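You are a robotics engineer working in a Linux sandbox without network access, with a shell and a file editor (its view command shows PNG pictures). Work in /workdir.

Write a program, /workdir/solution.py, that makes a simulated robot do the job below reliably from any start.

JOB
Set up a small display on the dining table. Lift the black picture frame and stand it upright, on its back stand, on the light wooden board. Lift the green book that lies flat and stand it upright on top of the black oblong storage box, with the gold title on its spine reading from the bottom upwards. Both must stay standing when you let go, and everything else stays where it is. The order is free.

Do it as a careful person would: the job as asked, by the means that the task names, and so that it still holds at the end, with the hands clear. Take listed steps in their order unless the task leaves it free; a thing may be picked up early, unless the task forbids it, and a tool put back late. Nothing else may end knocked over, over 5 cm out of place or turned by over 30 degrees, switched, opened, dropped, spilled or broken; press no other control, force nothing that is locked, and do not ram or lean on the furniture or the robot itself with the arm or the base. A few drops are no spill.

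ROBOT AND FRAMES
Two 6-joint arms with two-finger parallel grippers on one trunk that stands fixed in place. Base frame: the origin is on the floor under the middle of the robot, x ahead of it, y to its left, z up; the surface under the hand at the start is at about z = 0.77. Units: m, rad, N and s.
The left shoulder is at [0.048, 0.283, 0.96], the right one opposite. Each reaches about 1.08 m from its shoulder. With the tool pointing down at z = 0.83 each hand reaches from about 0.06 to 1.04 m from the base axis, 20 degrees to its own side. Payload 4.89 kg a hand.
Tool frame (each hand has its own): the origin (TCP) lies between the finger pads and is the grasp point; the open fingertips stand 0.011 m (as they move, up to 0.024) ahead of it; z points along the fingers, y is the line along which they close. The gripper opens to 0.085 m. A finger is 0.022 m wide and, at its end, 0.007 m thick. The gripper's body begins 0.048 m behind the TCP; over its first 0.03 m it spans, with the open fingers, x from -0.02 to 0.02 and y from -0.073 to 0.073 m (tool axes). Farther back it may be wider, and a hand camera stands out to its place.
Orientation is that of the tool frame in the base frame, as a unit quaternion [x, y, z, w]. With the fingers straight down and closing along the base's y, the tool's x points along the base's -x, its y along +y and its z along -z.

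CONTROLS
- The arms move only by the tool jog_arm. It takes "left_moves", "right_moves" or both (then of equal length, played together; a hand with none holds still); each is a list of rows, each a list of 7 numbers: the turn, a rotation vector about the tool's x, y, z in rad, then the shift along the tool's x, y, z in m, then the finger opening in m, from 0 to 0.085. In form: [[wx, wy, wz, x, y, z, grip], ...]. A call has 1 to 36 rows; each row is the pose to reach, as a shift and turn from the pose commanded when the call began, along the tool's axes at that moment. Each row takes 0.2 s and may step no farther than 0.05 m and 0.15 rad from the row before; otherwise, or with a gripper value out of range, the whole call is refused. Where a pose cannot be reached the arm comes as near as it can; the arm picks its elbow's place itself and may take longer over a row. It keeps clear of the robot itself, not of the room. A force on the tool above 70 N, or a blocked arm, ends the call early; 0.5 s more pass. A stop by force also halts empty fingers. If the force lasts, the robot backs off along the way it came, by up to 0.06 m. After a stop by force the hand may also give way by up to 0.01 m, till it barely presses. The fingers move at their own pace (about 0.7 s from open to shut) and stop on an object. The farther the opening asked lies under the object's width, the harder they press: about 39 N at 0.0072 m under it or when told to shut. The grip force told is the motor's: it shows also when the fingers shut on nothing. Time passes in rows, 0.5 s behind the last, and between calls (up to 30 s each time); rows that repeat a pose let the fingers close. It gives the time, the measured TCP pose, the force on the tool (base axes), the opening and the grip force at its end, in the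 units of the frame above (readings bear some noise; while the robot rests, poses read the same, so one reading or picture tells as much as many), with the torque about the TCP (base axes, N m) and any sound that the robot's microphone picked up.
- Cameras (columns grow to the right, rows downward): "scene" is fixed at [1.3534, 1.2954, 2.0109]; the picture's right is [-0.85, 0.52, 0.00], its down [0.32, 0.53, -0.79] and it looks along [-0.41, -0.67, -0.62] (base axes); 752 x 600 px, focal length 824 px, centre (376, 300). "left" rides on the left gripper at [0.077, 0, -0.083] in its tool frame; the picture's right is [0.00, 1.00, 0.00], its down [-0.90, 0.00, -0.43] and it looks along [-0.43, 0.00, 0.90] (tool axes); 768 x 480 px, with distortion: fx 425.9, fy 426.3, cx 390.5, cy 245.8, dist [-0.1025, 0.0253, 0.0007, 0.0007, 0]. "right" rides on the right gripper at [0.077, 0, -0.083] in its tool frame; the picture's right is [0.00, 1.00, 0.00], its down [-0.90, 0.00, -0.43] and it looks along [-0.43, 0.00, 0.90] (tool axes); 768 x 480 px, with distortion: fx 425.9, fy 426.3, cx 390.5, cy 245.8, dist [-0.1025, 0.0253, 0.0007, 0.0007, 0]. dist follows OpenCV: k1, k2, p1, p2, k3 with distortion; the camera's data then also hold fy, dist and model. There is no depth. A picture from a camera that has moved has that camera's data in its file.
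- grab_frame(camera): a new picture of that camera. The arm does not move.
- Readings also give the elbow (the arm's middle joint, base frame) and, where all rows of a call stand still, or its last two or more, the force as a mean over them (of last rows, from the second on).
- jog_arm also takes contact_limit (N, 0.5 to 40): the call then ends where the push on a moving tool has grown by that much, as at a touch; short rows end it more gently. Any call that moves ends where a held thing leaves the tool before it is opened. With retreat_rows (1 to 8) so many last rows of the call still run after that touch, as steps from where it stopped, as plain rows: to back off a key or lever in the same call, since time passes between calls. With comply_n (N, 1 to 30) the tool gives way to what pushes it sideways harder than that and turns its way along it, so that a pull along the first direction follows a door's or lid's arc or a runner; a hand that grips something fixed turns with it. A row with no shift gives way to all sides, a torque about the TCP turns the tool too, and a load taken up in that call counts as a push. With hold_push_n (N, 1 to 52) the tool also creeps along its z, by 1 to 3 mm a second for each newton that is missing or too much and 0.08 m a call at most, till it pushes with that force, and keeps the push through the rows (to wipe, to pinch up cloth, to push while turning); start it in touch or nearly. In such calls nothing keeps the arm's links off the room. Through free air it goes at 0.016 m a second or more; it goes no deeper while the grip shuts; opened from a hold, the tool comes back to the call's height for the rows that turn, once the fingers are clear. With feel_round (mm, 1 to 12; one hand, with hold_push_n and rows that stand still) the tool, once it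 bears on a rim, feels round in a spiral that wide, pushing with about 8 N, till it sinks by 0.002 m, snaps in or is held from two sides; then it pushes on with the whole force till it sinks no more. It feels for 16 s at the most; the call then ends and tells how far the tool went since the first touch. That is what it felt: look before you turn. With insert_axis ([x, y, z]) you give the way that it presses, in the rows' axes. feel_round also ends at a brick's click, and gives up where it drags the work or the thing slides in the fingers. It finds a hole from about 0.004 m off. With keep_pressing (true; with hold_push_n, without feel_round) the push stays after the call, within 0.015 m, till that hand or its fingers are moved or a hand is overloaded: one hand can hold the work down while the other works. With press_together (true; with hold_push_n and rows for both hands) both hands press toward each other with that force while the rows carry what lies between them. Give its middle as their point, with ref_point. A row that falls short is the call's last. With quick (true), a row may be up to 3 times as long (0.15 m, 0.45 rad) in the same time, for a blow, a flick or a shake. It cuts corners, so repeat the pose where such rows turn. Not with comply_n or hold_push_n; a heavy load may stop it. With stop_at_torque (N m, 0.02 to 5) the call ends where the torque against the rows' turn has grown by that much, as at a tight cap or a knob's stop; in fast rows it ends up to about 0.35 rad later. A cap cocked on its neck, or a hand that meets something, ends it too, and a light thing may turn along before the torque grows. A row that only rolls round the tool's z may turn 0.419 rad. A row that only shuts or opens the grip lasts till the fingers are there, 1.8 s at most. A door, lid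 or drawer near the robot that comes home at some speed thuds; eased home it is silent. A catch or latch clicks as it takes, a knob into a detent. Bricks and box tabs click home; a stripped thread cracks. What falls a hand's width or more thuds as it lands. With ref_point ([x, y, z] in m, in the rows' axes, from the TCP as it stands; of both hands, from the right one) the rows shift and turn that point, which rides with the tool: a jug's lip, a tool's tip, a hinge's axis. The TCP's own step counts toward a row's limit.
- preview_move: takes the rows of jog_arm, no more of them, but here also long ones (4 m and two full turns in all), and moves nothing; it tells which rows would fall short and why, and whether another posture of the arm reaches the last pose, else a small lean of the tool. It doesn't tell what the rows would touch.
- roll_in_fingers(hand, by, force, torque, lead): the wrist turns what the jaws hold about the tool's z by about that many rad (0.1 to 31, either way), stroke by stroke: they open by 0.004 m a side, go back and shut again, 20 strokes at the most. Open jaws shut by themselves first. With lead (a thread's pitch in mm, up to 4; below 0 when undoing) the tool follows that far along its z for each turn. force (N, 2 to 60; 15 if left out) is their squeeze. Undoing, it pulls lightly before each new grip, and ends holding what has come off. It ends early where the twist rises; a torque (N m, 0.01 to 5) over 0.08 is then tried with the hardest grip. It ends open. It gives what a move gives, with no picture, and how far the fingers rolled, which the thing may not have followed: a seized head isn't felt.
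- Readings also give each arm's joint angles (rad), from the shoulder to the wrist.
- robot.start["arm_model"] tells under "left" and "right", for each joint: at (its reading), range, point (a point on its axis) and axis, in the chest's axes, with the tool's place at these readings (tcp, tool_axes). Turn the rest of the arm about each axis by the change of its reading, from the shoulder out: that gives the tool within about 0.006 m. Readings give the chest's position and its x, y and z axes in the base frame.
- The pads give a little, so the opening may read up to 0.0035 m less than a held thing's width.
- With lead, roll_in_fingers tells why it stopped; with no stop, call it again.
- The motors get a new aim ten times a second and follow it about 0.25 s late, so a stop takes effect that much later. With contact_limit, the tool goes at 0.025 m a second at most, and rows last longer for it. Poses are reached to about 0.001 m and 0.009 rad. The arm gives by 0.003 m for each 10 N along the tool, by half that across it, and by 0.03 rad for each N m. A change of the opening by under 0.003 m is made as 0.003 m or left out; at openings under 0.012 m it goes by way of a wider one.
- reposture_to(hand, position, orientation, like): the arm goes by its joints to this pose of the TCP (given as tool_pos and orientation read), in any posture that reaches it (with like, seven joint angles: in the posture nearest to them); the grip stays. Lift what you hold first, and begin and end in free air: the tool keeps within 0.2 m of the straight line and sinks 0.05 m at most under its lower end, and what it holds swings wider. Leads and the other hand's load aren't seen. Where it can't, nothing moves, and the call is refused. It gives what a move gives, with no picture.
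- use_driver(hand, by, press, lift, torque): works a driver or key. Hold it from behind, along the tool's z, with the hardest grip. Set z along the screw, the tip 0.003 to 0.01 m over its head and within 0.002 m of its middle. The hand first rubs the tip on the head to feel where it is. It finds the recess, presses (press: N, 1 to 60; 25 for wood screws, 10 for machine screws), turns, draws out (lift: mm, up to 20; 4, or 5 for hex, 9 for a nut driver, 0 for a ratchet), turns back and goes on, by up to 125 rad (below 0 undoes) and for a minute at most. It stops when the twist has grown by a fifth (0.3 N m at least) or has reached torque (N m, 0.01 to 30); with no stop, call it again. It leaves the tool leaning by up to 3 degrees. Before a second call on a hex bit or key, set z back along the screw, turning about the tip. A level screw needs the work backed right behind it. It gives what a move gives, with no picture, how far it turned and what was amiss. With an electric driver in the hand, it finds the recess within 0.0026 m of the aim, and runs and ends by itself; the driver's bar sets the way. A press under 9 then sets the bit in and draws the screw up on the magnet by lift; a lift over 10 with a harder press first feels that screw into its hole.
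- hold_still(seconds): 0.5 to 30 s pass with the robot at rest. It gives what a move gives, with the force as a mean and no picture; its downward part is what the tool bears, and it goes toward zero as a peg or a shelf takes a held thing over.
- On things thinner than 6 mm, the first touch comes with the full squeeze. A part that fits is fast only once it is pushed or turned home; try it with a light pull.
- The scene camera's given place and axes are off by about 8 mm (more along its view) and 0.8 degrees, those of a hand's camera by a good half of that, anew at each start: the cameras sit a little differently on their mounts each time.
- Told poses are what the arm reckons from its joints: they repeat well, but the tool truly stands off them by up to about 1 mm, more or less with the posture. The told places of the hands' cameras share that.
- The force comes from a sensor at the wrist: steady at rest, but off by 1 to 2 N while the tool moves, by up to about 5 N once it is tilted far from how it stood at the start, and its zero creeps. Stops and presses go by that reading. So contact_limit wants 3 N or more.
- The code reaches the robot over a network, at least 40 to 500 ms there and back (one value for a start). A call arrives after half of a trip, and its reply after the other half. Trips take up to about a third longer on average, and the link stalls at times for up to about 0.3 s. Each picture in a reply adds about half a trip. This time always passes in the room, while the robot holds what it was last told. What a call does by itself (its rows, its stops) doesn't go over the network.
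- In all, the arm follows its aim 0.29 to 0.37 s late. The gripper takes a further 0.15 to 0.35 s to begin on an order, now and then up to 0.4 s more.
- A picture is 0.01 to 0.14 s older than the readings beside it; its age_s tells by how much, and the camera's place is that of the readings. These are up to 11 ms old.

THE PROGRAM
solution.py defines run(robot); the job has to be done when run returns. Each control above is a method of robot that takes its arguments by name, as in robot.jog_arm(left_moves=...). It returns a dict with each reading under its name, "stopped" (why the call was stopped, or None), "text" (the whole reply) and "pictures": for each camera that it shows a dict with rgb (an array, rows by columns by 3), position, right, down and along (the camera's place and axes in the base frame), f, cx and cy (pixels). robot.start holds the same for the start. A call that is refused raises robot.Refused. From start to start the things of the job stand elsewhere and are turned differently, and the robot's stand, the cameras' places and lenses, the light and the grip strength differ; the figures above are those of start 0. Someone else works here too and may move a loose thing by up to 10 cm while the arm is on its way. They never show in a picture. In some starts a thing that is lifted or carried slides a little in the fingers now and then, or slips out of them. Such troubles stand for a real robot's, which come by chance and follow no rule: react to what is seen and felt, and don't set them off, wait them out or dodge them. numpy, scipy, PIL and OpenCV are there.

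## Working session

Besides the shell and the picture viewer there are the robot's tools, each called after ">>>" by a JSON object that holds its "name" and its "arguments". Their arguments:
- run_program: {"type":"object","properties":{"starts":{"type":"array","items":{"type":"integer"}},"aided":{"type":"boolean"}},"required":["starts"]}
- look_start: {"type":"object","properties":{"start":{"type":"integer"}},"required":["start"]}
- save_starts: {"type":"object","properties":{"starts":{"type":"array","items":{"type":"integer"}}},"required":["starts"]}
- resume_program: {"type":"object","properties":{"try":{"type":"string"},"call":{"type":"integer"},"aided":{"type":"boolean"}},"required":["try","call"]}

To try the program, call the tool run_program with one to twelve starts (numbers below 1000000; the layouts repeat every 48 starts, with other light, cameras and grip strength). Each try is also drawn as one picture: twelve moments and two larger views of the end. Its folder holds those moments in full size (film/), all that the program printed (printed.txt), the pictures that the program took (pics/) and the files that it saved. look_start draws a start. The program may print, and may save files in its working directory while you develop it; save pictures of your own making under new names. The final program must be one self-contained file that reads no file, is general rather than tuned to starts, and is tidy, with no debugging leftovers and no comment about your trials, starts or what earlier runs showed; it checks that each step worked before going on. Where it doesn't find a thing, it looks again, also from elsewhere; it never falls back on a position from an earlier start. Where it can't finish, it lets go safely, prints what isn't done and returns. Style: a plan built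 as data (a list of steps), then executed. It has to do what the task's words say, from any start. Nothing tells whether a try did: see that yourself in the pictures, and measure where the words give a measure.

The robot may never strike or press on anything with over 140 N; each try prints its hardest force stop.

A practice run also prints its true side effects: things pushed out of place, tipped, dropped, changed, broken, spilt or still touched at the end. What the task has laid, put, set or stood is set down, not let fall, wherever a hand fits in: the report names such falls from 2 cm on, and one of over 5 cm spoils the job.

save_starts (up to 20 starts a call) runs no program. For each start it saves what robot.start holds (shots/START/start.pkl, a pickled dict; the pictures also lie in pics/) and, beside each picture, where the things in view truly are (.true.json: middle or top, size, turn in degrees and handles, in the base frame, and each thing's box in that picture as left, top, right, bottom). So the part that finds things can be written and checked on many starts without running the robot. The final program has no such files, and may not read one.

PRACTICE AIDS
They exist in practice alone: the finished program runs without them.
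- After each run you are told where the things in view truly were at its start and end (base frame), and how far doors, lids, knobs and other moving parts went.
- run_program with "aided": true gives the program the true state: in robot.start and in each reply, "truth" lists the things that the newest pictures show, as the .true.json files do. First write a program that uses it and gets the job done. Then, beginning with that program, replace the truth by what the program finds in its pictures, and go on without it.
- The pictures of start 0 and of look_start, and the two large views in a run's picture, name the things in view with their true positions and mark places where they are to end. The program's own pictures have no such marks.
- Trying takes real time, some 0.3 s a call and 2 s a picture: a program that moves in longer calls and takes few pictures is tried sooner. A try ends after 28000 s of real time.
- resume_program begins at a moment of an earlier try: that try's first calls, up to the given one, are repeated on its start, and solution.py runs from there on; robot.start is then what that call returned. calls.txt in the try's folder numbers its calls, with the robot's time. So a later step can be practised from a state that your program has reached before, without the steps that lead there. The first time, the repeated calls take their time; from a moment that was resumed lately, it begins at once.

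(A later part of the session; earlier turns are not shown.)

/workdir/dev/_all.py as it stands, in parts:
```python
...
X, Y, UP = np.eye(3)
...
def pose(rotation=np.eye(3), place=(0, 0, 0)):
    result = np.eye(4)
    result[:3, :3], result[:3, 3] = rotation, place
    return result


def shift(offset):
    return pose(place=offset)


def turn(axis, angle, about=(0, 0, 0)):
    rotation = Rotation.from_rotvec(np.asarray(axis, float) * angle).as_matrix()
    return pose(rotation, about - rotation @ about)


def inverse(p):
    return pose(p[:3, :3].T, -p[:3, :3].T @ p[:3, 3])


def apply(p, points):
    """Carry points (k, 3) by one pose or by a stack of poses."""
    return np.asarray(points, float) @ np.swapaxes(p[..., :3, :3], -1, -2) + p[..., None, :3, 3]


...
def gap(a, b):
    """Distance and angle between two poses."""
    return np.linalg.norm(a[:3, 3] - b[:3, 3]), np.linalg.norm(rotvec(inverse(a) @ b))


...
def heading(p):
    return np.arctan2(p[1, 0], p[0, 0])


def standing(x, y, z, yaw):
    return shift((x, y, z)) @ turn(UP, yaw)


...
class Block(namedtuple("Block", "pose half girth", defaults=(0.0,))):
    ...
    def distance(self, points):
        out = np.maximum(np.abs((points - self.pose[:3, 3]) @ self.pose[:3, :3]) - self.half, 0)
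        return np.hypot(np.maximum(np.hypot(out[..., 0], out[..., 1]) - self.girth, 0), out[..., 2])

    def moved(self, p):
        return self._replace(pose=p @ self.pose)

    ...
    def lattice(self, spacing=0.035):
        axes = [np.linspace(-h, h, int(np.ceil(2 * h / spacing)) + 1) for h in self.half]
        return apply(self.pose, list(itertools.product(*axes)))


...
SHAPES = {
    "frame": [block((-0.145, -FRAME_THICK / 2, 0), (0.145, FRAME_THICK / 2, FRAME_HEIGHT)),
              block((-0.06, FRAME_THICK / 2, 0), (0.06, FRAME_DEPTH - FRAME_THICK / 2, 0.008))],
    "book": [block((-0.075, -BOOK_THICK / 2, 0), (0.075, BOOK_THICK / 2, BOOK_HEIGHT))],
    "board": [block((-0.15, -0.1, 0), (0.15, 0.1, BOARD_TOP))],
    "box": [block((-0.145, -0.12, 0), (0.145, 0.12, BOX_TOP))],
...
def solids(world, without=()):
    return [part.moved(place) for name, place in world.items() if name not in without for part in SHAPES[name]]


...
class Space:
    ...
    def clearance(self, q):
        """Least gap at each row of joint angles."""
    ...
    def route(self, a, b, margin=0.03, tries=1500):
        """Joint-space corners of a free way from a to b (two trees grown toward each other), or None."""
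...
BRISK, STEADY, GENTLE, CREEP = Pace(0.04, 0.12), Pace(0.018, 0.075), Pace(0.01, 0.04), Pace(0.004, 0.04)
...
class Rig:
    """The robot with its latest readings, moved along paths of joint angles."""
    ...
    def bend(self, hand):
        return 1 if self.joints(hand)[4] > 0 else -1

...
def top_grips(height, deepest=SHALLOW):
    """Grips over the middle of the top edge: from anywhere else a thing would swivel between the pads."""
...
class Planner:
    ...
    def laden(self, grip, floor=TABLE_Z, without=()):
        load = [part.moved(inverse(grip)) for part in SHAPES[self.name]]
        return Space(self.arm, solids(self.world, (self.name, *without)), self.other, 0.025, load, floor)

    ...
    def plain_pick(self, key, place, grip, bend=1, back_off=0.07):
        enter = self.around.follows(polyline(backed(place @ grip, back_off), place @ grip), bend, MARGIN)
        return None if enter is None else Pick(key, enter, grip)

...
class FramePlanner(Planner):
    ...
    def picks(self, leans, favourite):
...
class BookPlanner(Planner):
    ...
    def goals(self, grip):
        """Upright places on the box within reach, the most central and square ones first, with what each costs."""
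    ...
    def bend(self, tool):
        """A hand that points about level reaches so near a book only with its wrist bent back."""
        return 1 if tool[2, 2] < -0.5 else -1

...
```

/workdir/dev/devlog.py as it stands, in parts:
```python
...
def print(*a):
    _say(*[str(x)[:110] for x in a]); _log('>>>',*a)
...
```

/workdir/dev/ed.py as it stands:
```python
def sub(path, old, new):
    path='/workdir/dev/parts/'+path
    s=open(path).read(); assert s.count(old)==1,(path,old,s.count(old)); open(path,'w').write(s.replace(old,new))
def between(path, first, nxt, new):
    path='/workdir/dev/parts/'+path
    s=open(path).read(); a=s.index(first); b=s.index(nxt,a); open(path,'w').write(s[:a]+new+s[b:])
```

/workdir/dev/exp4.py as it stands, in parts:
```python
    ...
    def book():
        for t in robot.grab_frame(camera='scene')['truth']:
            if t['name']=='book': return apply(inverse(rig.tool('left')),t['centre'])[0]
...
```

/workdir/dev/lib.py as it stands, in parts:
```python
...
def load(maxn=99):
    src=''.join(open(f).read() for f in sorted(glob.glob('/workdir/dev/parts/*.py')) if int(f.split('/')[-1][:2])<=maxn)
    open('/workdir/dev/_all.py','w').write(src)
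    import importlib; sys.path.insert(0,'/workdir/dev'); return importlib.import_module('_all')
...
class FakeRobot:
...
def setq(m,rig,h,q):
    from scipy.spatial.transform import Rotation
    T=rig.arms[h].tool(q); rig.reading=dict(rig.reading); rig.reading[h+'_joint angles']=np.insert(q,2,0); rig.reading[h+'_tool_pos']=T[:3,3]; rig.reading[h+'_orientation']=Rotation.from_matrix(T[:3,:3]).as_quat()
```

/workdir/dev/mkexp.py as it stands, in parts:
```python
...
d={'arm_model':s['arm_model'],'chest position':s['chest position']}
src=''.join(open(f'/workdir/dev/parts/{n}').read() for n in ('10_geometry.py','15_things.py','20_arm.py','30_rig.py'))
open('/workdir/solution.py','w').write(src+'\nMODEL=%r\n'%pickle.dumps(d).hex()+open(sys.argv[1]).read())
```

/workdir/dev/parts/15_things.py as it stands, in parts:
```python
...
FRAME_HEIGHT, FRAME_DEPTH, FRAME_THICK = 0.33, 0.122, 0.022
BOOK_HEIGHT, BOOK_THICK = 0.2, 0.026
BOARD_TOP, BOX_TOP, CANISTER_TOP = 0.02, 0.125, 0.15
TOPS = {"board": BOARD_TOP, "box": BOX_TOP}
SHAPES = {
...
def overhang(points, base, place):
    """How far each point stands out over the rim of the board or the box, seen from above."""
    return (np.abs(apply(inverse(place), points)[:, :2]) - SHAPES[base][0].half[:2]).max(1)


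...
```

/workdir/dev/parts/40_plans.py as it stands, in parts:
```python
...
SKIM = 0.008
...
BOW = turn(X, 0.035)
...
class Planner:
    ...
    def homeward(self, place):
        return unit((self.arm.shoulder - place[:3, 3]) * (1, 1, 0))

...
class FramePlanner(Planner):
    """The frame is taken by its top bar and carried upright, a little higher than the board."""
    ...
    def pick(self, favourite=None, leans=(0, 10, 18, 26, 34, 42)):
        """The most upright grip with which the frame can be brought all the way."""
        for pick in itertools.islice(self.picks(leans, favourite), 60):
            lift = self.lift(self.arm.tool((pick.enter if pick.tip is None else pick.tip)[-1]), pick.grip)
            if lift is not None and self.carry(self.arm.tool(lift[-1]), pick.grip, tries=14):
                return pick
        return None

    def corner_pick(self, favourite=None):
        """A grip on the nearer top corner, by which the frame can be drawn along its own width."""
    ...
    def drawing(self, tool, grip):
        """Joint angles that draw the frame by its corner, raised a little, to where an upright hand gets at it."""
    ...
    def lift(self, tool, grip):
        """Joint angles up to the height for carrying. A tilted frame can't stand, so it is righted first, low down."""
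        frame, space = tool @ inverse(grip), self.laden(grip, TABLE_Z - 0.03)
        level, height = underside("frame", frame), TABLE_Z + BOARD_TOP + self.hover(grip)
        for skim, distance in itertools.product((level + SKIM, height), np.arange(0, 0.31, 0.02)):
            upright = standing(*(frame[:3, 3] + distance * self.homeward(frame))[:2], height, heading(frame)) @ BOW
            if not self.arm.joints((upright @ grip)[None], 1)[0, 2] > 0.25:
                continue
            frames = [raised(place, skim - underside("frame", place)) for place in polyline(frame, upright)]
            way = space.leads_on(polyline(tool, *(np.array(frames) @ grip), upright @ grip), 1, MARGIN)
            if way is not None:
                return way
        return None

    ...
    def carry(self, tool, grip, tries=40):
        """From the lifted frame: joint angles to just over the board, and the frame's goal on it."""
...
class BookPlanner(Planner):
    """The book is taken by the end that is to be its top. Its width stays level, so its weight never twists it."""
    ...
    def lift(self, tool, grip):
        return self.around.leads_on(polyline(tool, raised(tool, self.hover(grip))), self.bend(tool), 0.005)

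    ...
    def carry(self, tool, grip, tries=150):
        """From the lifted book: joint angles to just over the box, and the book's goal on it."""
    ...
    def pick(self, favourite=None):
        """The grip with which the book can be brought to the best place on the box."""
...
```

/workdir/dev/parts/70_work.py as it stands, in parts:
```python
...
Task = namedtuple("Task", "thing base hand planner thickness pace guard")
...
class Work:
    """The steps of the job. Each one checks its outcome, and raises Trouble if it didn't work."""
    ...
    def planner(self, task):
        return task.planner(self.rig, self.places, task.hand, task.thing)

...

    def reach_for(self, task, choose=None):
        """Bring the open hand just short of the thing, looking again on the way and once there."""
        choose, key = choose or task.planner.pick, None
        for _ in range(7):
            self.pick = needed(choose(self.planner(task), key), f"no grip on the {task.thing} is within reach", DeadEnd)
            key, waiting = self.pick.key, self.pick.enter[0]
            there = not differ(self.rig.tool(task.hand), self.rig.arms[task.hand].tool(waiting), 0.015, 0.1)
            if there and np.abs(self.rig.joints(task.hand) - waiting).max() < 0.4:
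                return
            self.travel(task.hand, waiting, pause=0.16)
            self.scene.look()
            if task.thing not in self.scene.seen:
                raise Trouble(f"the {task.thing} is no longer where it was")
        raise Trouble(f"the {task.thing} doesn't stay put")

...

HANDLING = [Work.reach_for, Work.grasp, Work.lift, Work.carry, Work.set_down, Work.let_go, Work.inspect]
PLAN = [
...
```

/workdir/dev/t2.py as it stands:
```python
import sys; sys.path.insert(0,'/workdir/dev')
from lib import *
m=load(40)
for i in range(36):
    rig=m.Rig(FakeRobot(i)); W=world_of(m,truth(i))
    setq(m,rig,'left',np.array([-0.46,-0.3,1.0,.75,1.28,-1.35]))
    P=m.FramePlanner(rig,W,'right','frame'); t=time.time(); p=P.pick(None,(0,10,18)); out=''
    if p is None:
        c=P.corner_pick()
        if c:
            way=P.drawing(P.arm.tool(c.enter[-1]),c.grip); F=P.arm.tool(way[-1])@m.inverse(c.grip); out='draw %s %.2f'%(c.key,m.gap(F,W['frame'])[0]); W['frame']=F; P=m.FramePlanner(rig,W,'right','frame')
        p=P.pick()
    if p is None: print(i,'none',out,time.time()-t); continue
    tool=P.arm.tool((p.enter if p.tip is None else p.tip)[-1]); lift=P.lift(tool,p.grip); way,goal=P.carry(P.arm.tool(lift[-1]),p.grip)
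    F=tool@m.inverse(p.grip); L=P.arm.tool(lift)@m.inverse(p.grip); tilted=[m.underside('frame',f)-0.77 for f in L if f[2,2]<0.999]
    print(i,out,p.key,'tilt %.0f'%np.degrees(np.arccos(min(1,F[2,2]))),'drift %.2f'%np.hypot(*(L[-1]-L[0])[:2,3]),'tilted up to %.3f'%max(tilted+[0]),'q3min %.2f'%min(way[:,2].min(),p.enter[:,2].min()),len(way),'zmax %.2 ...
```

```bash
cd /workdir/dev; python - <<'E'
from ed import *
P='40_plans.py'
sub(P,'''            if lift is not None and self.carry(self.arm.tool(lift[-1]), pick.grip, tries=14):
''','''            if lift is not None and lift[:, 2].min() > 0.2 and self.carry(self.arm.tool(lift[-1]), pick.grip, 14):
''')
E
cat > t9.py <<'E'
import sys; sys.path.insert(0,'/workdir/dev')
from lib import *
m=load(40)
rig=m.Rig(FakeRobot(0))
def layout(seed):
    r=np.random.default_rng(seed)
    def dist(W,a,b): return min(s.distance(np.concatenate([p.moved(W[a]).lattice(0.02) for p in m.SHAPES[a]])).min() for s in m.solids({b:W[b]}))
    while True:
        W={}; f=r.uniform((0.66,-0.48),(1.1,-0.05))
        W['frame']=m.standing(*f,0.77,r.uniform(-np.pi,np.pi))@m.shift((0,-0.05,0))
        W['board']=m.standing(*r.uniform((0.4,-0.42),(0.65,-0.07)),0.77,r.uniform(-np.pi,np.pi))
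        W['box']=m.standing(*r.uniform((0.74,0.07),(0.97,0.41)),0.77,r.uniform(-np.pi,np.pi))
        b=r.choice([0.47,0.52,0.57]),r.choice([0.13,0.18,0.23])
        W['canister']=m.standing(*b,0.77,0)
        W['book']=m.shift((*b,0.933))@m.pose(np.array([[0,0,-1],[1,0,0],[0,-1,0.]]))@m.shift((0,0,-0.1))
        if np.hypot(f[0]-0.048,f[1]+0.283)<1.05 and min(dist(W,'frame','board'),dist(W,'frame','box'),dist(W,'board','canister'),dist(W,'box','canister'),dist(W,'frame','book'),dist(W,'box','board'))>0.025: return W
if __name__=='__main__':
  for i in (range(int(sys.argv[1]),int(sys.argv[2])) if len(sys.argv)==3 else map(int,sys.argv[1].split(','))):
    W=layout(i); head='%d F%s %.0f Bo%s Bx%s bk%s'%(i,W['frame'][:2,3].round(2),np.degrees(m.heading(W['frame'])),W['board'][:2,3].round(2),W['box'][:2,3].round(2),W['canister'][:2,3].round(2))
    setq(m,rig,'left',np.array([-0.5,-0.3,0.98,.7,1.2,-1.45]))
    P=m.FramePlanner(rig,W,'right','frame'); t=time.time(); p=P.pick(None,(0,10,18)); out=''
    if p is None:
        c=P.corner_pick()
        if c:
            way=P.drawing(P.arm.tool(c.enter[-1]),c.grip); F=P.arm.tool(way[-1])@m.inverse(c.grip); out='draw %.2f '%(m.gap(F,W['frame'])[0]); W['frame']=F; P=m.FramePlanner(rig,W,'right','frame')
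        p=P.pick()
    if p is None: out+='FRAME-NONE'; W['frame']=W['board']@m.shift((0,-0.05,0.02))
    else:
        tool=P.arm.tool((p.enter if p.tip is None else p.tip)[-1]); lift=P.lift(tool,p.grip); way,goal=P.carry(P.arm.tool(lift[-1]),p.grip)
        out+=str(p.key)+(' HIGH' if P.arm.tool(way)[:,2,3].max()>1.2 else '')+(' NOROUTE' if P.room.route(np.array([-0.34,-0.25,1,0.85,1.46,-0.78]),p.enter[0]) is None else ''); W['frame']=goal
    out+=' %.1fs | '%(time.time()-t); t=time.time()
    setq(m,rig,'right',np.array([-0.44,-0.31,0.98,.71,1.2,-1.45]))
    P=m.BookPlanner(rig,W,'left','book'); p=P.pick(None)
    if p is None: out+='BOOK-NONE'
    else:
        tool=P.arm.tool(P.lift(P.arm.tool(p.enter[-1]),p.grip)[-1]); way,goal=P.carry(tool,p.grip)
        r=P.room.route(np.array([-0.236,-0.236,1.899,1.578,1.241,-1.826]),p.enter[0])
        out+=str(p.key)+' off %.2f'%np.hypot(*(m.inverse(W['box'])@goal)[:2,3])+(' NOROUTE' if r is None else '')
    print(head,out,'%.1fs'%(time.time()-t),flush=True)
E
export OMP_NUM_THREADS=1 OPENBLAS_NUM_THREADS=1; python t2.py | grep -i "none\|^21\|^24\|^6 \|^35"; (timeout 550 python t9.py 0 150 > o1.txt &  sleep 2; timeout 550 python t9.py 150 300 > o2.txt; wait); cat o1.txt o2.txt | wc -l; grep -h "NONE\|HIGH\|NOROUTE" o1.txt o2.txt
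```

```text
6  (-10, 1, 10) tilt 5 drift 0.08 tilted up to 0.008 q3min 0.16 42 zmax 1.12 0.1s
21  (0, 1, 26) tilt 14 drift 0.14 tilted up to 0.040 q3min 0.37 25 zmax 1.12 0.5s
24  (-5, 1, 34) tilt 17 drift 0.16 tilted up to 0.008 q3min 0.15 31 zmax 1.12 0.1s
35  (0, 1, 34) tilt 14 drift 0.16 tilted up to 0.008 q3min 0.25 30 zmax 1.12 0.2s
251
10 F[ 1.12 -0.37] 118 Bo[ 0.44 -0.24] Bx[0.9  0.36] bk[0.52 0.23] FRAME-NONE 0.1s | (10, 1) off 0.00 3.8s
24 F[ 0.83 -0.35] 27 Bo[ 0.53 -0.22] Bx[0.94 0.1 ] bk[0.52 0.23] (0, 1, 0) 0.1s | BOOK-NONE 0.1s
28 F[ 1.08 -0.09] 96 Bo[ 0.41 -0.4 ] Bx[0.94 0.39] bk[0.57 0.23] FRAME-NONE 0.2s | (15, 1) off 0.00 3.6s
34 F[ 1.11 -0.19] 94 Bo[ 0.44 -0.12] Bx[0.95 0.11] bk[0.57 0.23] FRAME-NONE 0.2s | (15, 1) off 0.06 6.5s
78 F[ 1.08 -0.38] 77 Bo[ 0.58 -0.12] Bx[0.95 0.11] bk[0.47 0.23] (5, 1, 42) 0.2s | BOOK-NONE 0.0s
101 F[ 1.12 -0.31] 103 Bo[ 0.55 -0.32] Bx[0.94 0.19] bk[0.52 0.13] FRAME-NONE 0.1s | (-22, -1) off 0.00 4.7s
109 F[ 1.14 -0.28] 60 Bo[ 0.45 -0.15] Bx[0.96 0.12] bk[0.47 0.18] FRAME-NONE 0.1s | BOOK-NONE 0.0s
110 F[ 1.12 -0.27] 77 Bo[ 0.53 -0.34] Bx[0.76 0.31] bk[0.57 0.18] FRAME-NONE 0.1s | (0, 1) off 0.00 2.6s
119 F[ 1.13 -0.14] 115 Bo[ 0.44 -0.16] Bx[0.87 0.08] bk[0.57 0.23] FRAME-NONE 0.1s | (15, 1) off 0.00 4.7s
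152 F[ 1.1  -0.19] 102 Bo[ 0.62 -0.35] Bx[0.96 0.35] bk[0.57 0.18] FRAME-NONE 0.2s | (-22, 1) off 0.00 3.2s
170 F[ 1.05 -0.04] 129 Bo[ 0.64 -0.35] Bx[0.75 0.09] bk[0.47 0.23] FRAME-NONE 0.1s | (5, 1) off 0.00 2.5s
174 F[ 1.09 -0.08] 152 Bo[ 0.5  -0.38] Bx[0.96 0.37] bk[0.57 0.23] FRAME-NONE 0.1s | (15, 1) off 0.03 3.3s
176 F[ 1.08 -0.37] 155 Bo[ 0.62 -0.13] Bx[0.93 0.13] bk[0.47 0.23] (-37, 1, 18) 0.4s | BOOK-NONE 0.0s
183 F[ 1.12 -0.11] 68 Bo[ 0.42 -0.15] Bx[0.94 0.19] bk[0.47 0.18] FRAME-NONE 0.2s | (-5, 1) off 0.09 6.8s
189 F[ 1.11 -0.29] 76 Bo[ 0.49 -0.4 ] Bx[0.88 0.4 ] bk[0.47 0.13] FRAME-NONE 0.1s | (-5, 1) off 0.02 3.6s
194 F[ 0.99 -0.11] -85 Bo[ 0.52 -0.26] Bx[0.81 0.17] bk[0.52 0.18] FRAME-NONE 16.5s | (0, 1) off 0.00 3.3s
205 F[ 1.1  -0.36] 116 Bo[ 0.45 -0.27] Bx[0.85 0.1 ] bk[0.57 0.23] FRAME-NONE 0.1s | (15, 1) off 0.00 3.6s
208 F[ 1.13 -0.15] 127 Bo[ 0.64 -0.18] Bx[0.78 0.28] bk[0.47 0.13] FRAME-NONE 0.1s | (0, -1) off 0.00 3.0s
212 F[ 0.91 -0.4 ] -6 Bo[ 0.6  -0.36] Bx[0.97 0.29] bk[0.52 0.23] (10, 1, 0) 0.1s | BOOK-NONE 0.0s
217 F[ 1.09 -0.17] 83 Bo[ 0.56 -0.3 ] Bx[0.89 0.31] bk[0.52 0.13] FRAME-NONE 0.2s | (-10, 1) off 0.00 4.5s
218 F[ 1.14 -0.21] 108 Bo[ 0.56 -0.36] Bx[0.79 0.11] bk[0.47 0.18] FRAME-NONE 0.2s | (0, 1) off 0.00 3.6s
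233 F[ 1.1  -0.12] 104 Bo[ 0.52 -0.27] Bx[0.82 0.37] bk[0.57 0.13] FRAME-NONE 0.1s | (0, 1) off 0.00 4.0s
234 F[ 0.96 -0.3 ] -79 Bo[ 0.47 -0.24] Bx[0.94 0.13] bk[0.47 0.18] (0, 1, 18) 0.1s | BOOK-NONE 0.0s
260 F[ 1.12 -0.2 ] 72 Bo[ 0.42 -0.23] Bx[0.86 0.26] bk[0.47 0.18] FRAME-NONE 0.1s | (-5, 1) off 0.00 4.5s
268 F[ 1.11 -0.21] 149 Bo[ 0.55 -0.11] Bx[0.87 0.13] bk[0.57 0.18] FRAME-NONE 1.5s | (-15, -1) off 0.00 7.4s
275 F[ 1.11 -0.27] 74 Bo[ 0.4  -0.33] Bx[0.75 0.36] bk[0.57 0.13] FRAME-NONE 0.1s | (0, 1) off 0.00 2.8s
```

```bash
cd /workdir/dev; cat > r2.py <<'E'
from t9 import *
setq(m,rig,'right',np.array([-0.44,-0.31,0.98,.71,1.2,-1.45]))
for i in (24,78,176,212,234,109):
    W=layout(i); W['frame']=W['board']@m.shift((0,-0.05,0.02))
    P=m.BookPlanner(rig,W,'left','book'); book=W['book']; print(i,W['box'][:2,3],np.degrees(m.heading(W['box'])),W['canister'][:2,3])
    print('  picks',[k for k,g in m.top_grips(0.2) if P.plain_pick(k,book,g,P.bend(book@g),0.048)])
    print('  goals',[k for k,g in m.top_grips(0.2) if P.goals(g)])
W=layout(194); setq(m,rig,'left',np.array([-0.5,-0.3,0.98,.7,1.2,-1.45]))
P=m.FramePlanner(rig,W,'right','frame')
import itertools
for pick in itertools.islice(P.picks((0,10,18,26,34,42),None),25):
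    lift=P.lift(P.arm.tool((pick.enter if pick.tip is None else pick.tip)[-1]),pick.grip)
    print(pick.key, None if lift is None else (lift[:,2].min().round(2),P.arm.tool(lift[-1])[:3,3],lift[-1],P.laden(pick.grip).clearance(lift[-1:])))
print({k:(v[:2,3],np.degrees(m.heading(v))) for k,v in W.items()})
E
export OMP_NUM_THREADS=1 OPENBLAS_NUM_THREADS=1; python r2.py
```

```text
24 [0.941 0.099] 87.29109744716253 [0.52 0.23]
  picks [(0, 1), (0, -1), (5, 1), (5, -1), (10, 1), (10, -1), (15, 1), (15, -1)]
  goals [(22, 1), (22, -1), (-22, 1), (-22, -1), (30, -1), (-30, 1), (37, -1), (-37, 1)]
78 [0.953 0.109] -24.26501505776157 [0.47 0.23]
  picks [(5, 1), (5, -1), (10, 1), (10, -1)]
  goals [(22, 1), (22, -1), (-22, 1), (-22, -1), (30, -1), (-30, 1), (37, -1), (-37, 1)]
176 [0.929 0.132] -103.4564538162498 [0.47 0.23]
  picks [(5, 1), (5, -1), (10, 1), (10, -1)]
  goals [(15, 1), (15, -1), (-15, 1), (-15, -1), (22, 1), (22, -1), (-22, 1), (-22, -1), (30, -1), (-30, 1), (37, -1), (-37, 1)]
212 [0.969 0.286] -94.24049339538743 [0.52 0.23]
  picks [(0, 1), (0, -1), (5, 1), (5, -1), (10, 1), (10, -1), (15, 1), (15, -1)]
  goals [(22, 1), (22, -1), (-22, 1), (-22, -1), (30, -1), (-30, 1), (37, -1), (-37, 1)]
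234 [0.937 0.13 ] -17.026094622402017 [0.47 0.18]
  picks [(0, 1), (0, -1), (5, 1), (5, -1), (-5, 1), (-5, -1)]
  goals [(15, 1), (15, -1), (-15, 1), (-15, -1), (22, 1), (22, -1), (-22, 1), (-22, -1), (30, -1), (-30, 1), (37, -1), (-37, 1)]
109 [0.961 0.116] -19.213435680534936 [0.47 0.18]
  picks [(0, 1), (0, -1), (5, 1), (5, -1), (-5, 1), (-5, -1)]
  goals [(22, 1), (22, -1), (-22, 1), (-22, -1), (30, -1), (-30, 1), (37, -1), (-37, 1)]
(0, 1, 34) None
(0, 1, 34) None
(0, 1, 34) None
(0, -1, 34) None
(0, -1, 34) None
(0, -1, 34) None
(5, 1, 34) None
(5, 1, 34) None
(5, 1, 34) None
(5, -1, 34) None
(5, -1, 34) None
(5, -1, 34) None
(-5, 1, 34) None
(-5, 1, 34) None
(-5, 1, 34) None
(-5, -1, 34) None
(-5, -1, 34) None
(-5, -1, 34) None
(-10, 1, 34) None
(-10, 1, 34) None
(-10, 1, 34) None
(-10, -1, 34) None
(-10, -1, 34) None
(-10, -1, 34) None
(-15, 1, 34) None
{'frame': (array([ 0.991, -0.112]), np.float64(-85.37533924613673)), 'board': (array([ 0.52 , -0.257]), np.float64(164.17578633486798)), 'box': (array([0.81 , 0.174]), np.float64(159.4614441838545)), 'canister': (array([0.52, 0.18]), np.float64(0.0)), 'book': (array([0.62, 0.18]), np.float64(90.0))}
```

```bash
cd /workdir/dev; python - <<'E'
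from ed import *
P='40_plans.py'
sub(P,'''        for skim, distance in itertools.product((level + SKIM, height), np.arange(0, 0.31, 0.02)):
            upright = standing(*(frame[:3, 3] + distance * self.homeward(frame))[:2], height, heading(frame)) @ BOW
''','''        for skim, veer, distance in itertools.product((level + SKIM, height), (0, 0.5, -0.5), np.arange(0, 0.31, 0.02)):
            x, y, _ = frame[:3, 3] + apply(turn(UP, veer), distance * self.homeward(frame))[0]
            upright = standing(x, y, height, heading(frame)) @ BOW
''')
s=open('parts/'+P).read()
s+='''

class InterimPlanner(BookPlanner):
    """Stands the book up on the canister that it lay on, where it can be taken anew with any slant."""

    def goals(self, grip):
        return [(0, self.world["canister"] @ standing(0, 0, CANISTER_TOP, yaw)) for yaw in np.arange(12) * np.pi / 6]
'''
open('parts/'+P,'w').write(s)
sub('15_things.py','TOPS = {"board": BOARD_TOP, "box": BOX_TOP}','TOPS = {"board": BOARD_TOP, "box": BOX_TOP, "canister": CANISTER_TOP}')
sub('15_things.py','''    """How far each point stands out over the rim of the board or the box, seen from above."""
    return (np.abs(apply(inverse(place), points)[:, :2]) - SHAPES[base][0].half[:2]).max(1)
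''','''    """How far each point stands out over the rim of a base, seen from above."""
    body = SHAPES[base][0]
    return (np.abs(apply(inverse(place), points)[:, :2]) - body.half[:2] - body.girth).max(1)
''')
P='70_work.py'
sub(P,'''    def reach_for(self''','''    def stand_up(self, task):
        """Where no one grip suits both the lying book and a far box, the book is first stood up where it is."""
        if self.planner(task).pick() is None:
            for step in HANDLING:
                step(self, task._replace(base="canister", planner=InterimPlanner))

    def reach_for(self''')
between(P,'HANDLING = [','\n\ndef run','''HANDLING = [Work.reach_for, Work.grasp, Work.lift, Work.carry, Work.set_down, Work.let_go]
PLAN = [
    (Task("frame", "board", "right", FramePlanner, FRAME_THICK, GENTLE, 4.5),
     [Work.watch, Work.draw_nearer, *HANDLING, Work.inspect]),
    (Task("book", "box", "left", BookPlanner, BOOK_THICK, STEADY, None),
     [Work.watch, Work.read_title, Work.stand_up, *HANDLING, Work.inspect]),
]
''')
E
cat > t10.py <<'E'
from t9 import *
setq(m,rig,'right',np.array([-0.44,-0.31,0.98,.71,1.2,-1.45]))
for i in (24,78,176,212,234,109):
    W=layout(i); W['frame']=W['board']@m.shift((0,-0.05,0.02)); t=time.time()
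    P=m.InterimPlanner(rig,W,'left','book'); p=P.pick()
    if p is None: print(i,'no interim'); continue
    tool=P.arm.tool(P.lift(P.arm.tool(p.enter[-1]),p.grip)[-1]); way,goal=P.carry(tool,p.grip); W['book']=goal
    out='%s %.0f'%(p.key,np.degrees(m.heading(goal)))
    P=m.BookPlanner(rig,W,'left','book'); p=P.pick()
    if p is None: print(i,out,'none'); continue
    tool=P.arm.tool(P.lift(P.arm.tool(p.enter[-1]),p.grip)[-1]); way,goal=P.carry(tool,p.grip)
    print(i,out,p.key,(m.inverse(W['box'])@goal)[:2,3],'%.1f'%(time.time()-t))
E
export OMP_NUM_THREADS=1 OPENBLAS_NUM_THREADS=1; python t10.py; python t9.py 194,268,170,174
```

```text
24 (0, 1) 0 (30, -1) [0. 0.] 3.8
78 (5, 1) -30 (30, -1) [0. 0.] 6.1
176 (5, 1) 60 (22, 1) [0. 0.] 6.0
212 (0, 1) 0 (22, 1) [0. 0.] 2.6
234 (0, 1) 60 (30, -1) [0. 0.] 5.4
109 (0, 1) 60 (37, -1) [0. 0.] 5.7
194 F[ 0.99 -0.11] -85 Bo[ 0.52 -0.26] Bx[0.81 0.17] bk[0.52 0.18] (0, 1, 34) 0.9s | (0, 1) off 0.00 3.0s
268 F[ 1.11 -0.21] 149 Bo[ 0.55 -0.11] Bx[0.87 0.13] bk[0.57 0.18] FRAME-NONE 0.9s | (-15, -1) off 0.00 4.5s
170 F[ 1.05 -0.04] 129 Bo[ 0.64 -0.35] Bx[0.75 0.09] bk[0.47 0.23] FRAME-NONE 0.1s | (5, 1) off 0.00 3.1s
174 F[ 1.09 -0.08] 152 Bo[ 0.5  -0.38] Bx[0.96 0.37] bk[0.57 0.23] FRAME-NONE 0.1s | (15, 1) off 0.03 3.0s
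```

```bash
cd /workdir; ls; ls dev dev/parts; wc -l dev/parts/*; cat dev/build.sh; ls runs | tail -5
```

```text
dev
pics
runs
shots
solution.py
start0
dev:
_all.py
aided1.py
build.sh
col.py
com.py
d1.py
data.py
devlog.py
ed.py
exp1.py
exp2.py
exp3.py
exp4.py
kin0.py
lib.py
mkexp.py
mont.py
o1.txt
o2.txt
p1.py
p2.py
p3.py
p4.py
p5.py
p6.py
parts
parts_v1
r1.py
r2.py
reach.py
sheet0.png
sheet1.png
sheet2.png
sheet3.png
sheet4.png
sheet5.png
summ.py
t1.py
t10.py
t2.py
t3.py
t4.py
t5.py
t6.py
t7.py
t8.py
t9.py
v.png
v1.png
z.py
z2.py

dev/parts:
10_geometry.py
15_things.py
20_arm.py
30_rig.py
40_plans.py
50_view.py
60_sight.py
70_work.py
  121 dev/parts/10_geometry.py
   63 dev/parts/15_things.py
  208 dev/parts/20_arm.py
  129 dev/parts/30_rig.py
  316 dev/parts/40_plans.py
  161 dev/parts/50_view.py
  228 dev/parts/60_sight.py
  312 dev/parts/70_work.py
 1538 total
#!/bin/sh
cd /workdir/dev
if [ "$1" = dev ]; then cat parts/*.py devlog.py > ../solution.py; else cat parts/*.py > ../solution.py; fi
python -m pyflakes ../solution.py 2>/dev/null; python -c "import ast;ast.parse(open('/workdir/solution.py').read())"; wc -l ../solution.py
016_start69
016_start72
016_start76
016_start77
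016_start83
```

```bash
cd /workdir; cat dev/parts/10_geometry.py dev/parts/15_things.py dev/parts/20_arm.py
```

```text
"""Stand the picture frame on the board, and the book on the storage box with its title reading upward.

The things are found by fitting their outlines to the pictures of all three cameras, and are looked at again
before each move that depends on them. PLAN, at the end of the file, lists the steps.
"""
import itertools
from collections import namedtuple

import cv2
import numpy as np
from scipy.linalg import block_diag
from scipy.spatial.transform import Rotation

X, Y, UP = np.eye(3)
TABLE_Z = 0.77
TABLE_MIDDLE = np.array([0.74, -0.1, 0.8])
OPEN = 0.085


# ---------------------------------------------------------------- geometry

def pose(rotation=np.eye(3), place=(0, 0, 0)):
    result = np.eye(4)
    result[:3, :3], result[:3, 3] = rotation, place
    return result


def shift(offset):
    return pose(place=offset)


def turn(axis, angle, about=(0, 0, 0)):
    rotation = Rotation.from_rotvec(np.asarray(axis, float) * angle).as_matrix()
    return pose(rotation, about - rotation @ about)


def inverse(p):
    return pose(p[:3, :3].T, -p[:3, :3].T @ p[:3, 3])


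def apply(p, points):
    """Carry points (k, 3) by one pose or by a stack of poses."""
    return np.asarray(points, float) @ np.swapaxes(p[..., :3, :3], -1, -2) + p[..., None, :3, 3]


def unit(v):
    return v / np.maximum(np.linalg.norm(v, axis=-1, keepdims=True), 1e-12)


def rotvec(p):
    return Rotation.from_matrix(p[..., :3, :3]).as_rotvec()


def gap(a, b):
    """Distance and angle between two poses."""
    return np.linalg.norm(a[:3, 3] - b[:3, 3]), np.linalg.norm(rotvec(inverse(a) @ b))


def line(a, b, step=0.015, swing=0.06):
    """Poses from a (left out) straight to b."""
    distance, angle = gap(a, b)
    count = max(1, int(np.ceil(max(distance / step, angle / swing))))
    t = np.arange(1, count + 1)[:, None] / count
    result = np.tile(np.eye(4), (count, 1, 1))
    result[:, :3, :3] = a[:3, :3] @ Rotation.from_rotvec(t * rotvec(inverse(a) @ b)).as_matrix()
    result[:, :3, 3] = a[:3, 3] + t * (b[:3, 3] - a[:3, 3])
    return result


def polyline(*poses):
    return np.concatenate([poses[0][None]] + [line(a, b) for a, b in zip(poses, poses[1:])])


def filled(rows, step):
    """Rows of numbers with as many more between them as keep each change under the step."""
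    return np.vstack([rows[0]] + [np.linspace(a, b, int(np.abs((b - a) / step).max()) + 2)[1:]
                                  for a, b in zip(rows, rows[1:])])


def backed(tool, distance):
    return tool @ shift((0, 0, -distance))


def raised(p, height):
    return shift(UP * height) @ p


def heading(p):
    return np.arctan2(p[1, 0], p[0, 0])


def standing(x, y, z, yaw):
    return shift((x, y, z)) @ turn(UP, yaw)


def wrap(angle):
    return (angle + np.pi) % (2 * np.pi) - np.pi


class Block(namedtuple("Block", "pose half girth", defaults=(0.0,))):
    """A box, widened by girth round its own z: with no half width, a cylinder."""

    def distance(self, points):
        out = np.maximum(np.abs((points - self.pose[:3, 3]) @ self.pose[:3, :3]) - self.half, 0)
        return np.hypot(np.maximum(np.hypot(out[..., 0], out[..., 1]) - self.girth, 0), out[..., 2])

    def moved(self, p):
        return self._replace(pose=p @ self.pose)

    def corners(self):
        return apply(self.pose, np.array(list(itertools.product((-1, 1), repeat=3))) * self.half)

    def lattice(self, spacing=0.035):
        axes = [np.linspace(-h, h, int(np.ceil(2 * h / spacing)) + 1) for h in self.half]
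        return apply(self.pose, list(itertools.product(*axes)))


def block(low, high):
    low, high = np.array(low, float), np.array(high, float)
    return Block(shift((low + high) / 2), (high - low) / 2)


# ---------------------------------------------------------------- the things
# Each has its origin in the middle of its underside as it stands, z up, x along its width.
# The frame's back stand points along its +y. The book's title reads along its +z.

FRAME_HEIGHT, FRAME_DEPTH, FRAME_THICK = 0.33, 0.122, 0.022
BOOK_HEIGHT, BOOK_THICK = 0.2, 0.026
BOARD_TOP, BOX_TOP, CANISTER_TOP = 0.02, 0.125, 0.15
TOPS = {"board": BOARD_TOP, "box": BOX_TOP, "canister": CANISTER_TOP}
SHAPES = {
    "frame": [block((-0.145, -FRAME_THICK / 2, 0), (0.145, FRAME_THICK / 2, FRAME_HEIGHT)),
              block((-0.06, FRAME_THICK / 2, 0), (0.06, FRAME_DEPTH - FRAME_THICK / 2, 0.008))],
    "book": [block((-0.075, -BOOK_THICK / 2, 0), (0.075, BOOK_THICK / 2, BOOK_HEIGHT))],
    "board": [block((-0.15, -0.1, 0), (0.15, 0.1, BOARD_TOP))],
    "box": [block((-0.145, -0.12, 0), (0.145, 0.12, BOX_TOP))],
    "canister": [Block(shift(UP * CANISTER_TOP / 2), UP * CANISTER_TOP / 2, 0.05)],
}
# Other furniture stands beside the table, so the arms keep out of there.
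BESIDE_TABLE = [block((0.62, 0.6, 0), (2, 2, 1.07)), block((0.35, 0.74, 0), (2, 2, 1.4)),
                block((-1, -2, 0), (2, -0.95, 2.5))]


def solids(world, without=()):
    return [part.moved(place) for name, place in world.items() if name not in without for part in SHAPES[name]]


def corners(name, place):
    return apply(place, np.concatenate([part.corners() for part in SHAPES[name]]))


def middle(name, place):
    return (place @ SHAPES[name][0].pose)[:3, 3]


def underside(name, place):
    return corners(name, place)[:, 2].min()


def half_turned(name, place, axis):
    return place @ turn(axis, np.pi, SHAPES[name][0].pose[:3, 3])


def lookalikes(name, place):
    """All the poses at which a thing has the same outline."""
    axes = {"frame": [], "book": [X, Y, UP]}.get(name, [UP])
    return [place] + [half_turned(name, place, axis) for axis in axes]


def overhang(points, base, place):
    """How far each point stands out over the rim of a base, seen from above."""
    body = SHAPES[base][0]
    return (np.abs(apply(inverse(place), points)[:, :2]) - body.half[:2] - body.girth).max(1)


def settled(name, place, world):
    """The pose set exactly on the level that the thing rests on; None if it leans or hangs."""
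    axis, centre = np.abs(place[2, :3]).argmax(), middle(name, place)
    lean = np.cross(place[:3, axis] * np.sign(place[2, axis]), UP)
    place = turn(lean, 1, centre) @ place
    levels = [0, CANISTER_TOP] if name == "book" else [0]
    levels += [top for base, top in TOPS.items() if base in world and overhang(centre, base, world[base])[0] < 0]
    rise = min(TABLE_Z + np.array(levels) - underside(name, place), key=abs)
    return raised(place, rise) if np.linalg.norm(lean) < 0.045 and abs(rise) < 0.007 else None


# ---------------------------------------------------------------- the arms' shape and reach

ROBOT_STAND = [block((-0.14, -0.58, 0.7), (0.2, 0.58, 0.80)),
               Block(shift((-0.07, 0, 1.4)), np.array([0, 0, 0.7]), 0.04)]
# With the wrist straighter than this, the tool's pose hardly fixes the joints.
BENT = 0.36


def bent(q, side):
    """The same joint angles with the wrist just safely bent to one side."""
    return np.where(np.arange(6) == 4, np.copysign(BENT + 0.1, side), q)


def hand_spheres(opening):
    """Centres (tool frame) and radii of spheres that cover the gripper and its camera."""
    spheres = [(0, 0, z, 0.044) for z in (-0.20, -0.16, -0.122)]
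    spheres += [(0.085, 0, -0.095, 0.022), (0.055, 0, -0.112, 0.014), (-0.044, 0, -0.107, 0.028),
                (0, 0, -0.07, 0.024)]
    for side in (-1, 1):
        spheres += [(0, side * 0.032, -0.075, 0.024), (0, side * (0.03 + 0.27 * opening), -0.062, 0.022),
                    (0, side * (0.012 + opening / 2), -0.034, 0.019),
                    (0, side * (0.006 + opening / 2), -0.012, 0.013),
                    (0, side * (0.003 + opening / 2), 0.008 - 0.09 * opening, 0.012)]
    spheres = np.array(spheres)
    return spheres[:, :3], spheres[:, 3]


class Arm:
    """Closed-form kinematics of one arm. The right arm is worked out as a mirrored left one."""

    def __init__(self, name, start):
        model = start["arm_model"][name]
        points, axes, limits = (np.delete(np.array(model[key], float), 2, 0) for key in ("point", "axis", "range"))
        self.mirror = np.array([1, 1 if name == "left" else -1, 1.0])
        self.shoulder = points[0] + start["chest position"]
        self.base = self.shoulder * self.mirror
        self.low, self.high = limits[:, 0] + 0.04, limits[:, 1] - 0.04
        # The elbow is never quite straight, and neither it nor the wrist folds so far that the arm meets itself.
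        self.low[2], self.high[2], self.low[4], self.high[4] = 0.12, 2.735, -2.58, 2.58
        self.upper = np.linalg.norm(np.cross(points[2] - points[1], axes[1]))
        self.fore = np.linalg.norm(np.cross(points[3] - points[2], axes[1]))
        self.inset = abs((points[4] - points[0]) @ axes[1])
        self.wrist = np.linalg.norm(points[5] - points[4] - ((points[5] - points[4]) @ axes[5]) * axes[5])
        self.hand = abs((model["tcp"] - points[4]) @ axes[5])

    def _chain(self, q):
        q1, q2, q3, q4, q5, q6 = np.atleast_2d(q).T[..., None]
        out, side = np.cos(q1) * X - np.sin(q1) * Y, np.sin(q1) * X + np.cos(q1) * Y
        pitch = q2 + q3 - q4
        along, across = np.cos(pitch) * out - np.sin(pitch) * UP, np.sin(pitch) * out + np.cos(pitch) * UP
        elbow = self.base + self.upper * (np.sin(q2) * out + np.cos(q2) * UP)
        wrist = elbow + self.fore * (np.sin(q2 + q3) * out + np.cos(q2 + q3) * UP)
        centre = wrist - self.inset * side + self.wrist * along
        z = -np.cos(q5) * side - np.sin(q5) * across
        x = -np.cos(q6) * along + np.sin(q6) * np.cross(z, along)
        tool = np.tile(np.eye(4), (len(z), 1, 1))
        tool[:, :3, :3] = np.stack([x, np.cross(z, x), z], -1) * np.outer(self.mirror, self.mirror)
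        tool[:, :3, 3] = (centre + self.hand * z) * self.mirror
        return tool, side, elbow, wrist, centre, along, z

    def tool(self, q):
        return self._chain(q)[0].reshape(np.shape(q)[:-1] + (4, 4))

    def outreach(self, q):
        """How far the wrist stands out from the arm's upright axis."""
        _, side, _, _, centre, _, _ = self._chain(q)
        return ((centre - self.base) * np.cross(side, UP)).sum(1)

    def joints(self, tools, bend):
        """Joint angles for a stack of tool poses, the wrist bent one way (+1) or the other; NaN out of reach."""
        rotation = tools[:, :3, :3] * np.outer(self.mirror, self.mirror)
        x, z = rotation[:, :, 0], rotation[:, :, 2]
        centre = tools[:, :3, 3] * self.mirror - self.hand * z - self.base
        with np.errstate(invalid="ignore", divide="ignore"):
            q1 = -np.arctan2(centre[:, 1], centre[:, 0]) - np.arcsin(self.inset / np.hypot(*centre[:, :2].T))
            out = np.outer(np.cos(q1), X) - np.outer(np.sin(q1), Y)
            q5 = bend * np.arccos(np.clip(-(z * np.cross(UP, out)).sum(1), -1, 1))
            pitch = np.arctan2(-bend * (z * out).sum(1), -bend * z[:, 2])
            along = np.cos(pitch)[:, None] * out - np.outer(np.sin(pitch), UP)
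            wrist = centre - self.wrist * along
            ahead, above = (wrist * out).sum(1), wrist[:, 2]
            q3 = np.arccos((ahead ** 2 + above ** 2 - self.upper ** 2 - self.fore ** 2) / (2 * self.upper * self.fore))
            q2 = np.arctan2(ahead, above) - np.arctan2(self.fore * np.sin(q3), self.upper + self.fore * np.cos(q3))
            q4 = (q2 + q3 - pitch - self.low[3]) % (2 * np.pi) + self.low[3]
            q6 = np.arctan2((x * np.cross(z, along)).sum(1), -(x * along).sum(1))
        q = np.stack([q1, q2, q3, q4, q5, q6], 1)
        q[~((q > self.low) & (q < self.high)).all(1)] = np.nan
        return q

    def spheres(self, q, opening):
        """Tool poses, and the centres, radii and link numbers of spheres that cover the arm."""
        tool, side, elbow, wrist, centre, along, z = self._chain(q)
        base = self.base + 0 * side
        capsules = [(0, base - 0.1 * UP, base + 0.015 * UP, 0.064, 3),
                    (0, base - 0.05 * side, base - 0.155 * side, 0.062, 3),
                    (1, base - 0.138 * side, elbow - 0.138 * side, 0.052, 10),
                    (2, elbow - 0.147 * side, elbow - 0.01 * side, 0.058, 4),
                    (3, elbow - 0.007 * side, wrist - 0.007 * side, 0.042, 11),
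                    (4, wrist + 0.013 * side, wrist - self.inset * side, 0.043, 5),
                    (4, centre - 0.115 * along, centre, 0.043, 4),
                    (5, centre - 0.02 * z, centre + 0.02 * z, 0.043, 2)]
        centres = [np.stack([a + t * (b - a) for t in np.linspace(0, 1, n)], 1) * self.mirror
                   for _, a, b, _, n in capsules]
        radii = [np.full(n, radius) for _, _, _, radius, n in capsules]
        links = [np.full(n, link) for link, _, _, _, n in capsules]
        on_hand, hand_radii = hand_spheres(opening)
        return (tool, np.concatenate(centres + [apply(tool, on_hand)], 1),
                np.concatenate(radii + [hand_radii]), np.concatenate(links + [np.full(len(on_hand), 6)]))


def sphere_gap(centres_a, radii_a, centres_b, radii_b):
    squares = ((centres_a ** 2).sum(-1)[..., :, None] + (centres_b ** 2).sum(-1)[..., None, :]
               - 2 * centres_a @ np.swapaxes(centres_b, -1, -2))
    return (np.sqrt(np.maximum(squares, 0)) - radii_a[:, None] - radii_b).min((-1, -2))


class Space:
    """The room that one arm has among the obstacles and the other arm, with a load (tool-frame blocks) or none."""

    def __init__(self, arm, obstacles, other, opening=OPEN, load=(), floor=TABLE_Z):
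        self.arm, self.obstacles, self.other = arm, obstacles + ROBOT_STAND + BESIDE_TABLE, other
        self.opening, self.floor = opening, floor
        self.load = np.concatenate([part.lattice() for part in load]) if load else np.zeros((0, 3))

    def clearance(self, q):
        """Least gap at each row of joint angles."""
        tool, centres, radii, links = self.arm.spheres(q, self.opening)
        centres = np.concatenate([centres, apply(tool, self.load)], 1)
        radii, links = np.append(radii, np.zeros(len(self.load))), np.append(links, np.full(len(self.load), 7))
        moving, moving_radii = centres[:, links > 0], radii[links > 0]
        gaps = [(moving[..., 2] - moving_radii - self.floor).min(1), self.arm.outreach(q) - 0.06,
                sphere_gap(moving, moving_radii, *self.other) - 0.02]
        gaps += [(obstacle.distance(moving) - moving_radii).min(1) for obstacle in self.obstacles]
        for far, near in ((links >= 4, links <= 1), (links >= 6, np.isin(links, (2, 3))), (links == 7, links == 4)):
            if far.any():
                gaps.append(sphere_gap(centres[:, far], radii[far], centres[:, near], radii[near]))
        return np.min(gaps, 0)

    def follows(self, tools, bend, margin):
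        """Joint angles along tool poses, or None if the arm can't follow them smoothly and keep the margin."""
        q = self.arm.joints(tools, bend)
        if np.isnan(q).any() or (np.abs(q[:, 4]) < BENT).any() or (np.abs(np.diff(q, axis=0)) > 0.4).any():
            return None
        return q if self.clearance(q).min() >= margin else None

    def leads_on(self, tools, bend, margin):
        """The same from where the arm is: if that is tight already, the way need only get no tighter."""
        start = self.arm.joints(tools[:1], bend)
        return None if np.isnan(start).any() else self.follows(tools, bend, min(margin, self.clearance(start)[0] - 0.003))

    @staticmethod
    def legs(corners):
        """The corners of a way, with more of them so that a straight wrist is passed by that joint alone."""
        result = [corners[0]]
        for a, b in zip(corners, corners[1:]):
            if a[4] * b[4] < 0:
                crossing = a + (b - a) * a[4] / (a[4] - b[4])
                result += [bent(crossing, a[4]), bent(crossing, b[4])]
            result.append(b)
        return result

    def free(self, a, b, margin):
        if min(abs(a[4]), abs(b[4])) < BENT:
            return False
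        q = filled(self.legs([a, b]), 0.04)
        return self.clearance(q[::5]).min() >= margin and self.clearance(q).min() >= margin

    def route(self, a, b, margin=0.03, tries=1500):
        """Joint-space corners of a free way from a to b (two trees grown toward each other), or None."""
        if abs(a[4]) < BENT:
            a = max(bent(a, 1), bent(a, -1), key=lambda q: min(margin, self.clearance(q)[0]) + 0.001 * q[4] * b[4])
        margin = min(margin, self.clearance([a, b]).min() - 0.003)
        if self.free(a, b, margin):
            return self.legs([a, b])
        rng = np.random.default_rng(0)
        low = np.maximum(np.minimum(a, b) - 0.8, self.arm.low)
        high = np.minimum(np.maximum(a, b) + 0.8, self.arm.high)
        trees = [[[a]], [[b]]]
        for count in range(tries):
            grown, other = trees[count % 2], trees[1 - count % 2]
            aim = rng.uniform(low, high) if rng.random() < 0.5 else a + rng.random() * (b - a) + rng.normal(0, 0.4, 6)
            aim = np.clip(aim, low, high)
            way = min(grown, key=lambda w: np.linalg.norm(w[-1] - aim))
            new = way[-1] + (aim - way[-1]) * min(1, 0.6 / np.linalg.norm(aim - way[-1]))
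            if not self.free(way[-1], new, margin):
                continue
            grown.append(way + [new])
            rest = min(other, key=lambda w: np.linalg.norm(w[-1] - new))
            if self.free(new, rest[-1], margin):
                whole = grown[-1] + rest[::-1]
                return self._shortened(self.legs(whole[::-1] if count % 2 else whole), margin, rng)
        return None

    def _shortened(self, corners, margin, rng):
        for _ in range(40):
            i, j = sorted(rng.choice(len(corners) - 1, 2, replace=False))
            a = corners[i] + rng.random() * (corners[i + 1] - corners[i])
            b = corners[j] + rng.random() * (corners[j + 1] - corners[j])
            if self.free(a, b, margin):
                corners = corners[:i + 1] + self.legs([a, b]) + corners[j + 1:]
        kept = [0]
        while kept[-1] < len(corners) - 1:
            i = kept[-1]
            kept.append(next((j for j in range(len(corners) - 1, i + 1, -1)
                              if self.free(corners[i], corners[j], margin)), i + 1))
        return self.legs([corners[i] for i in kept])
```

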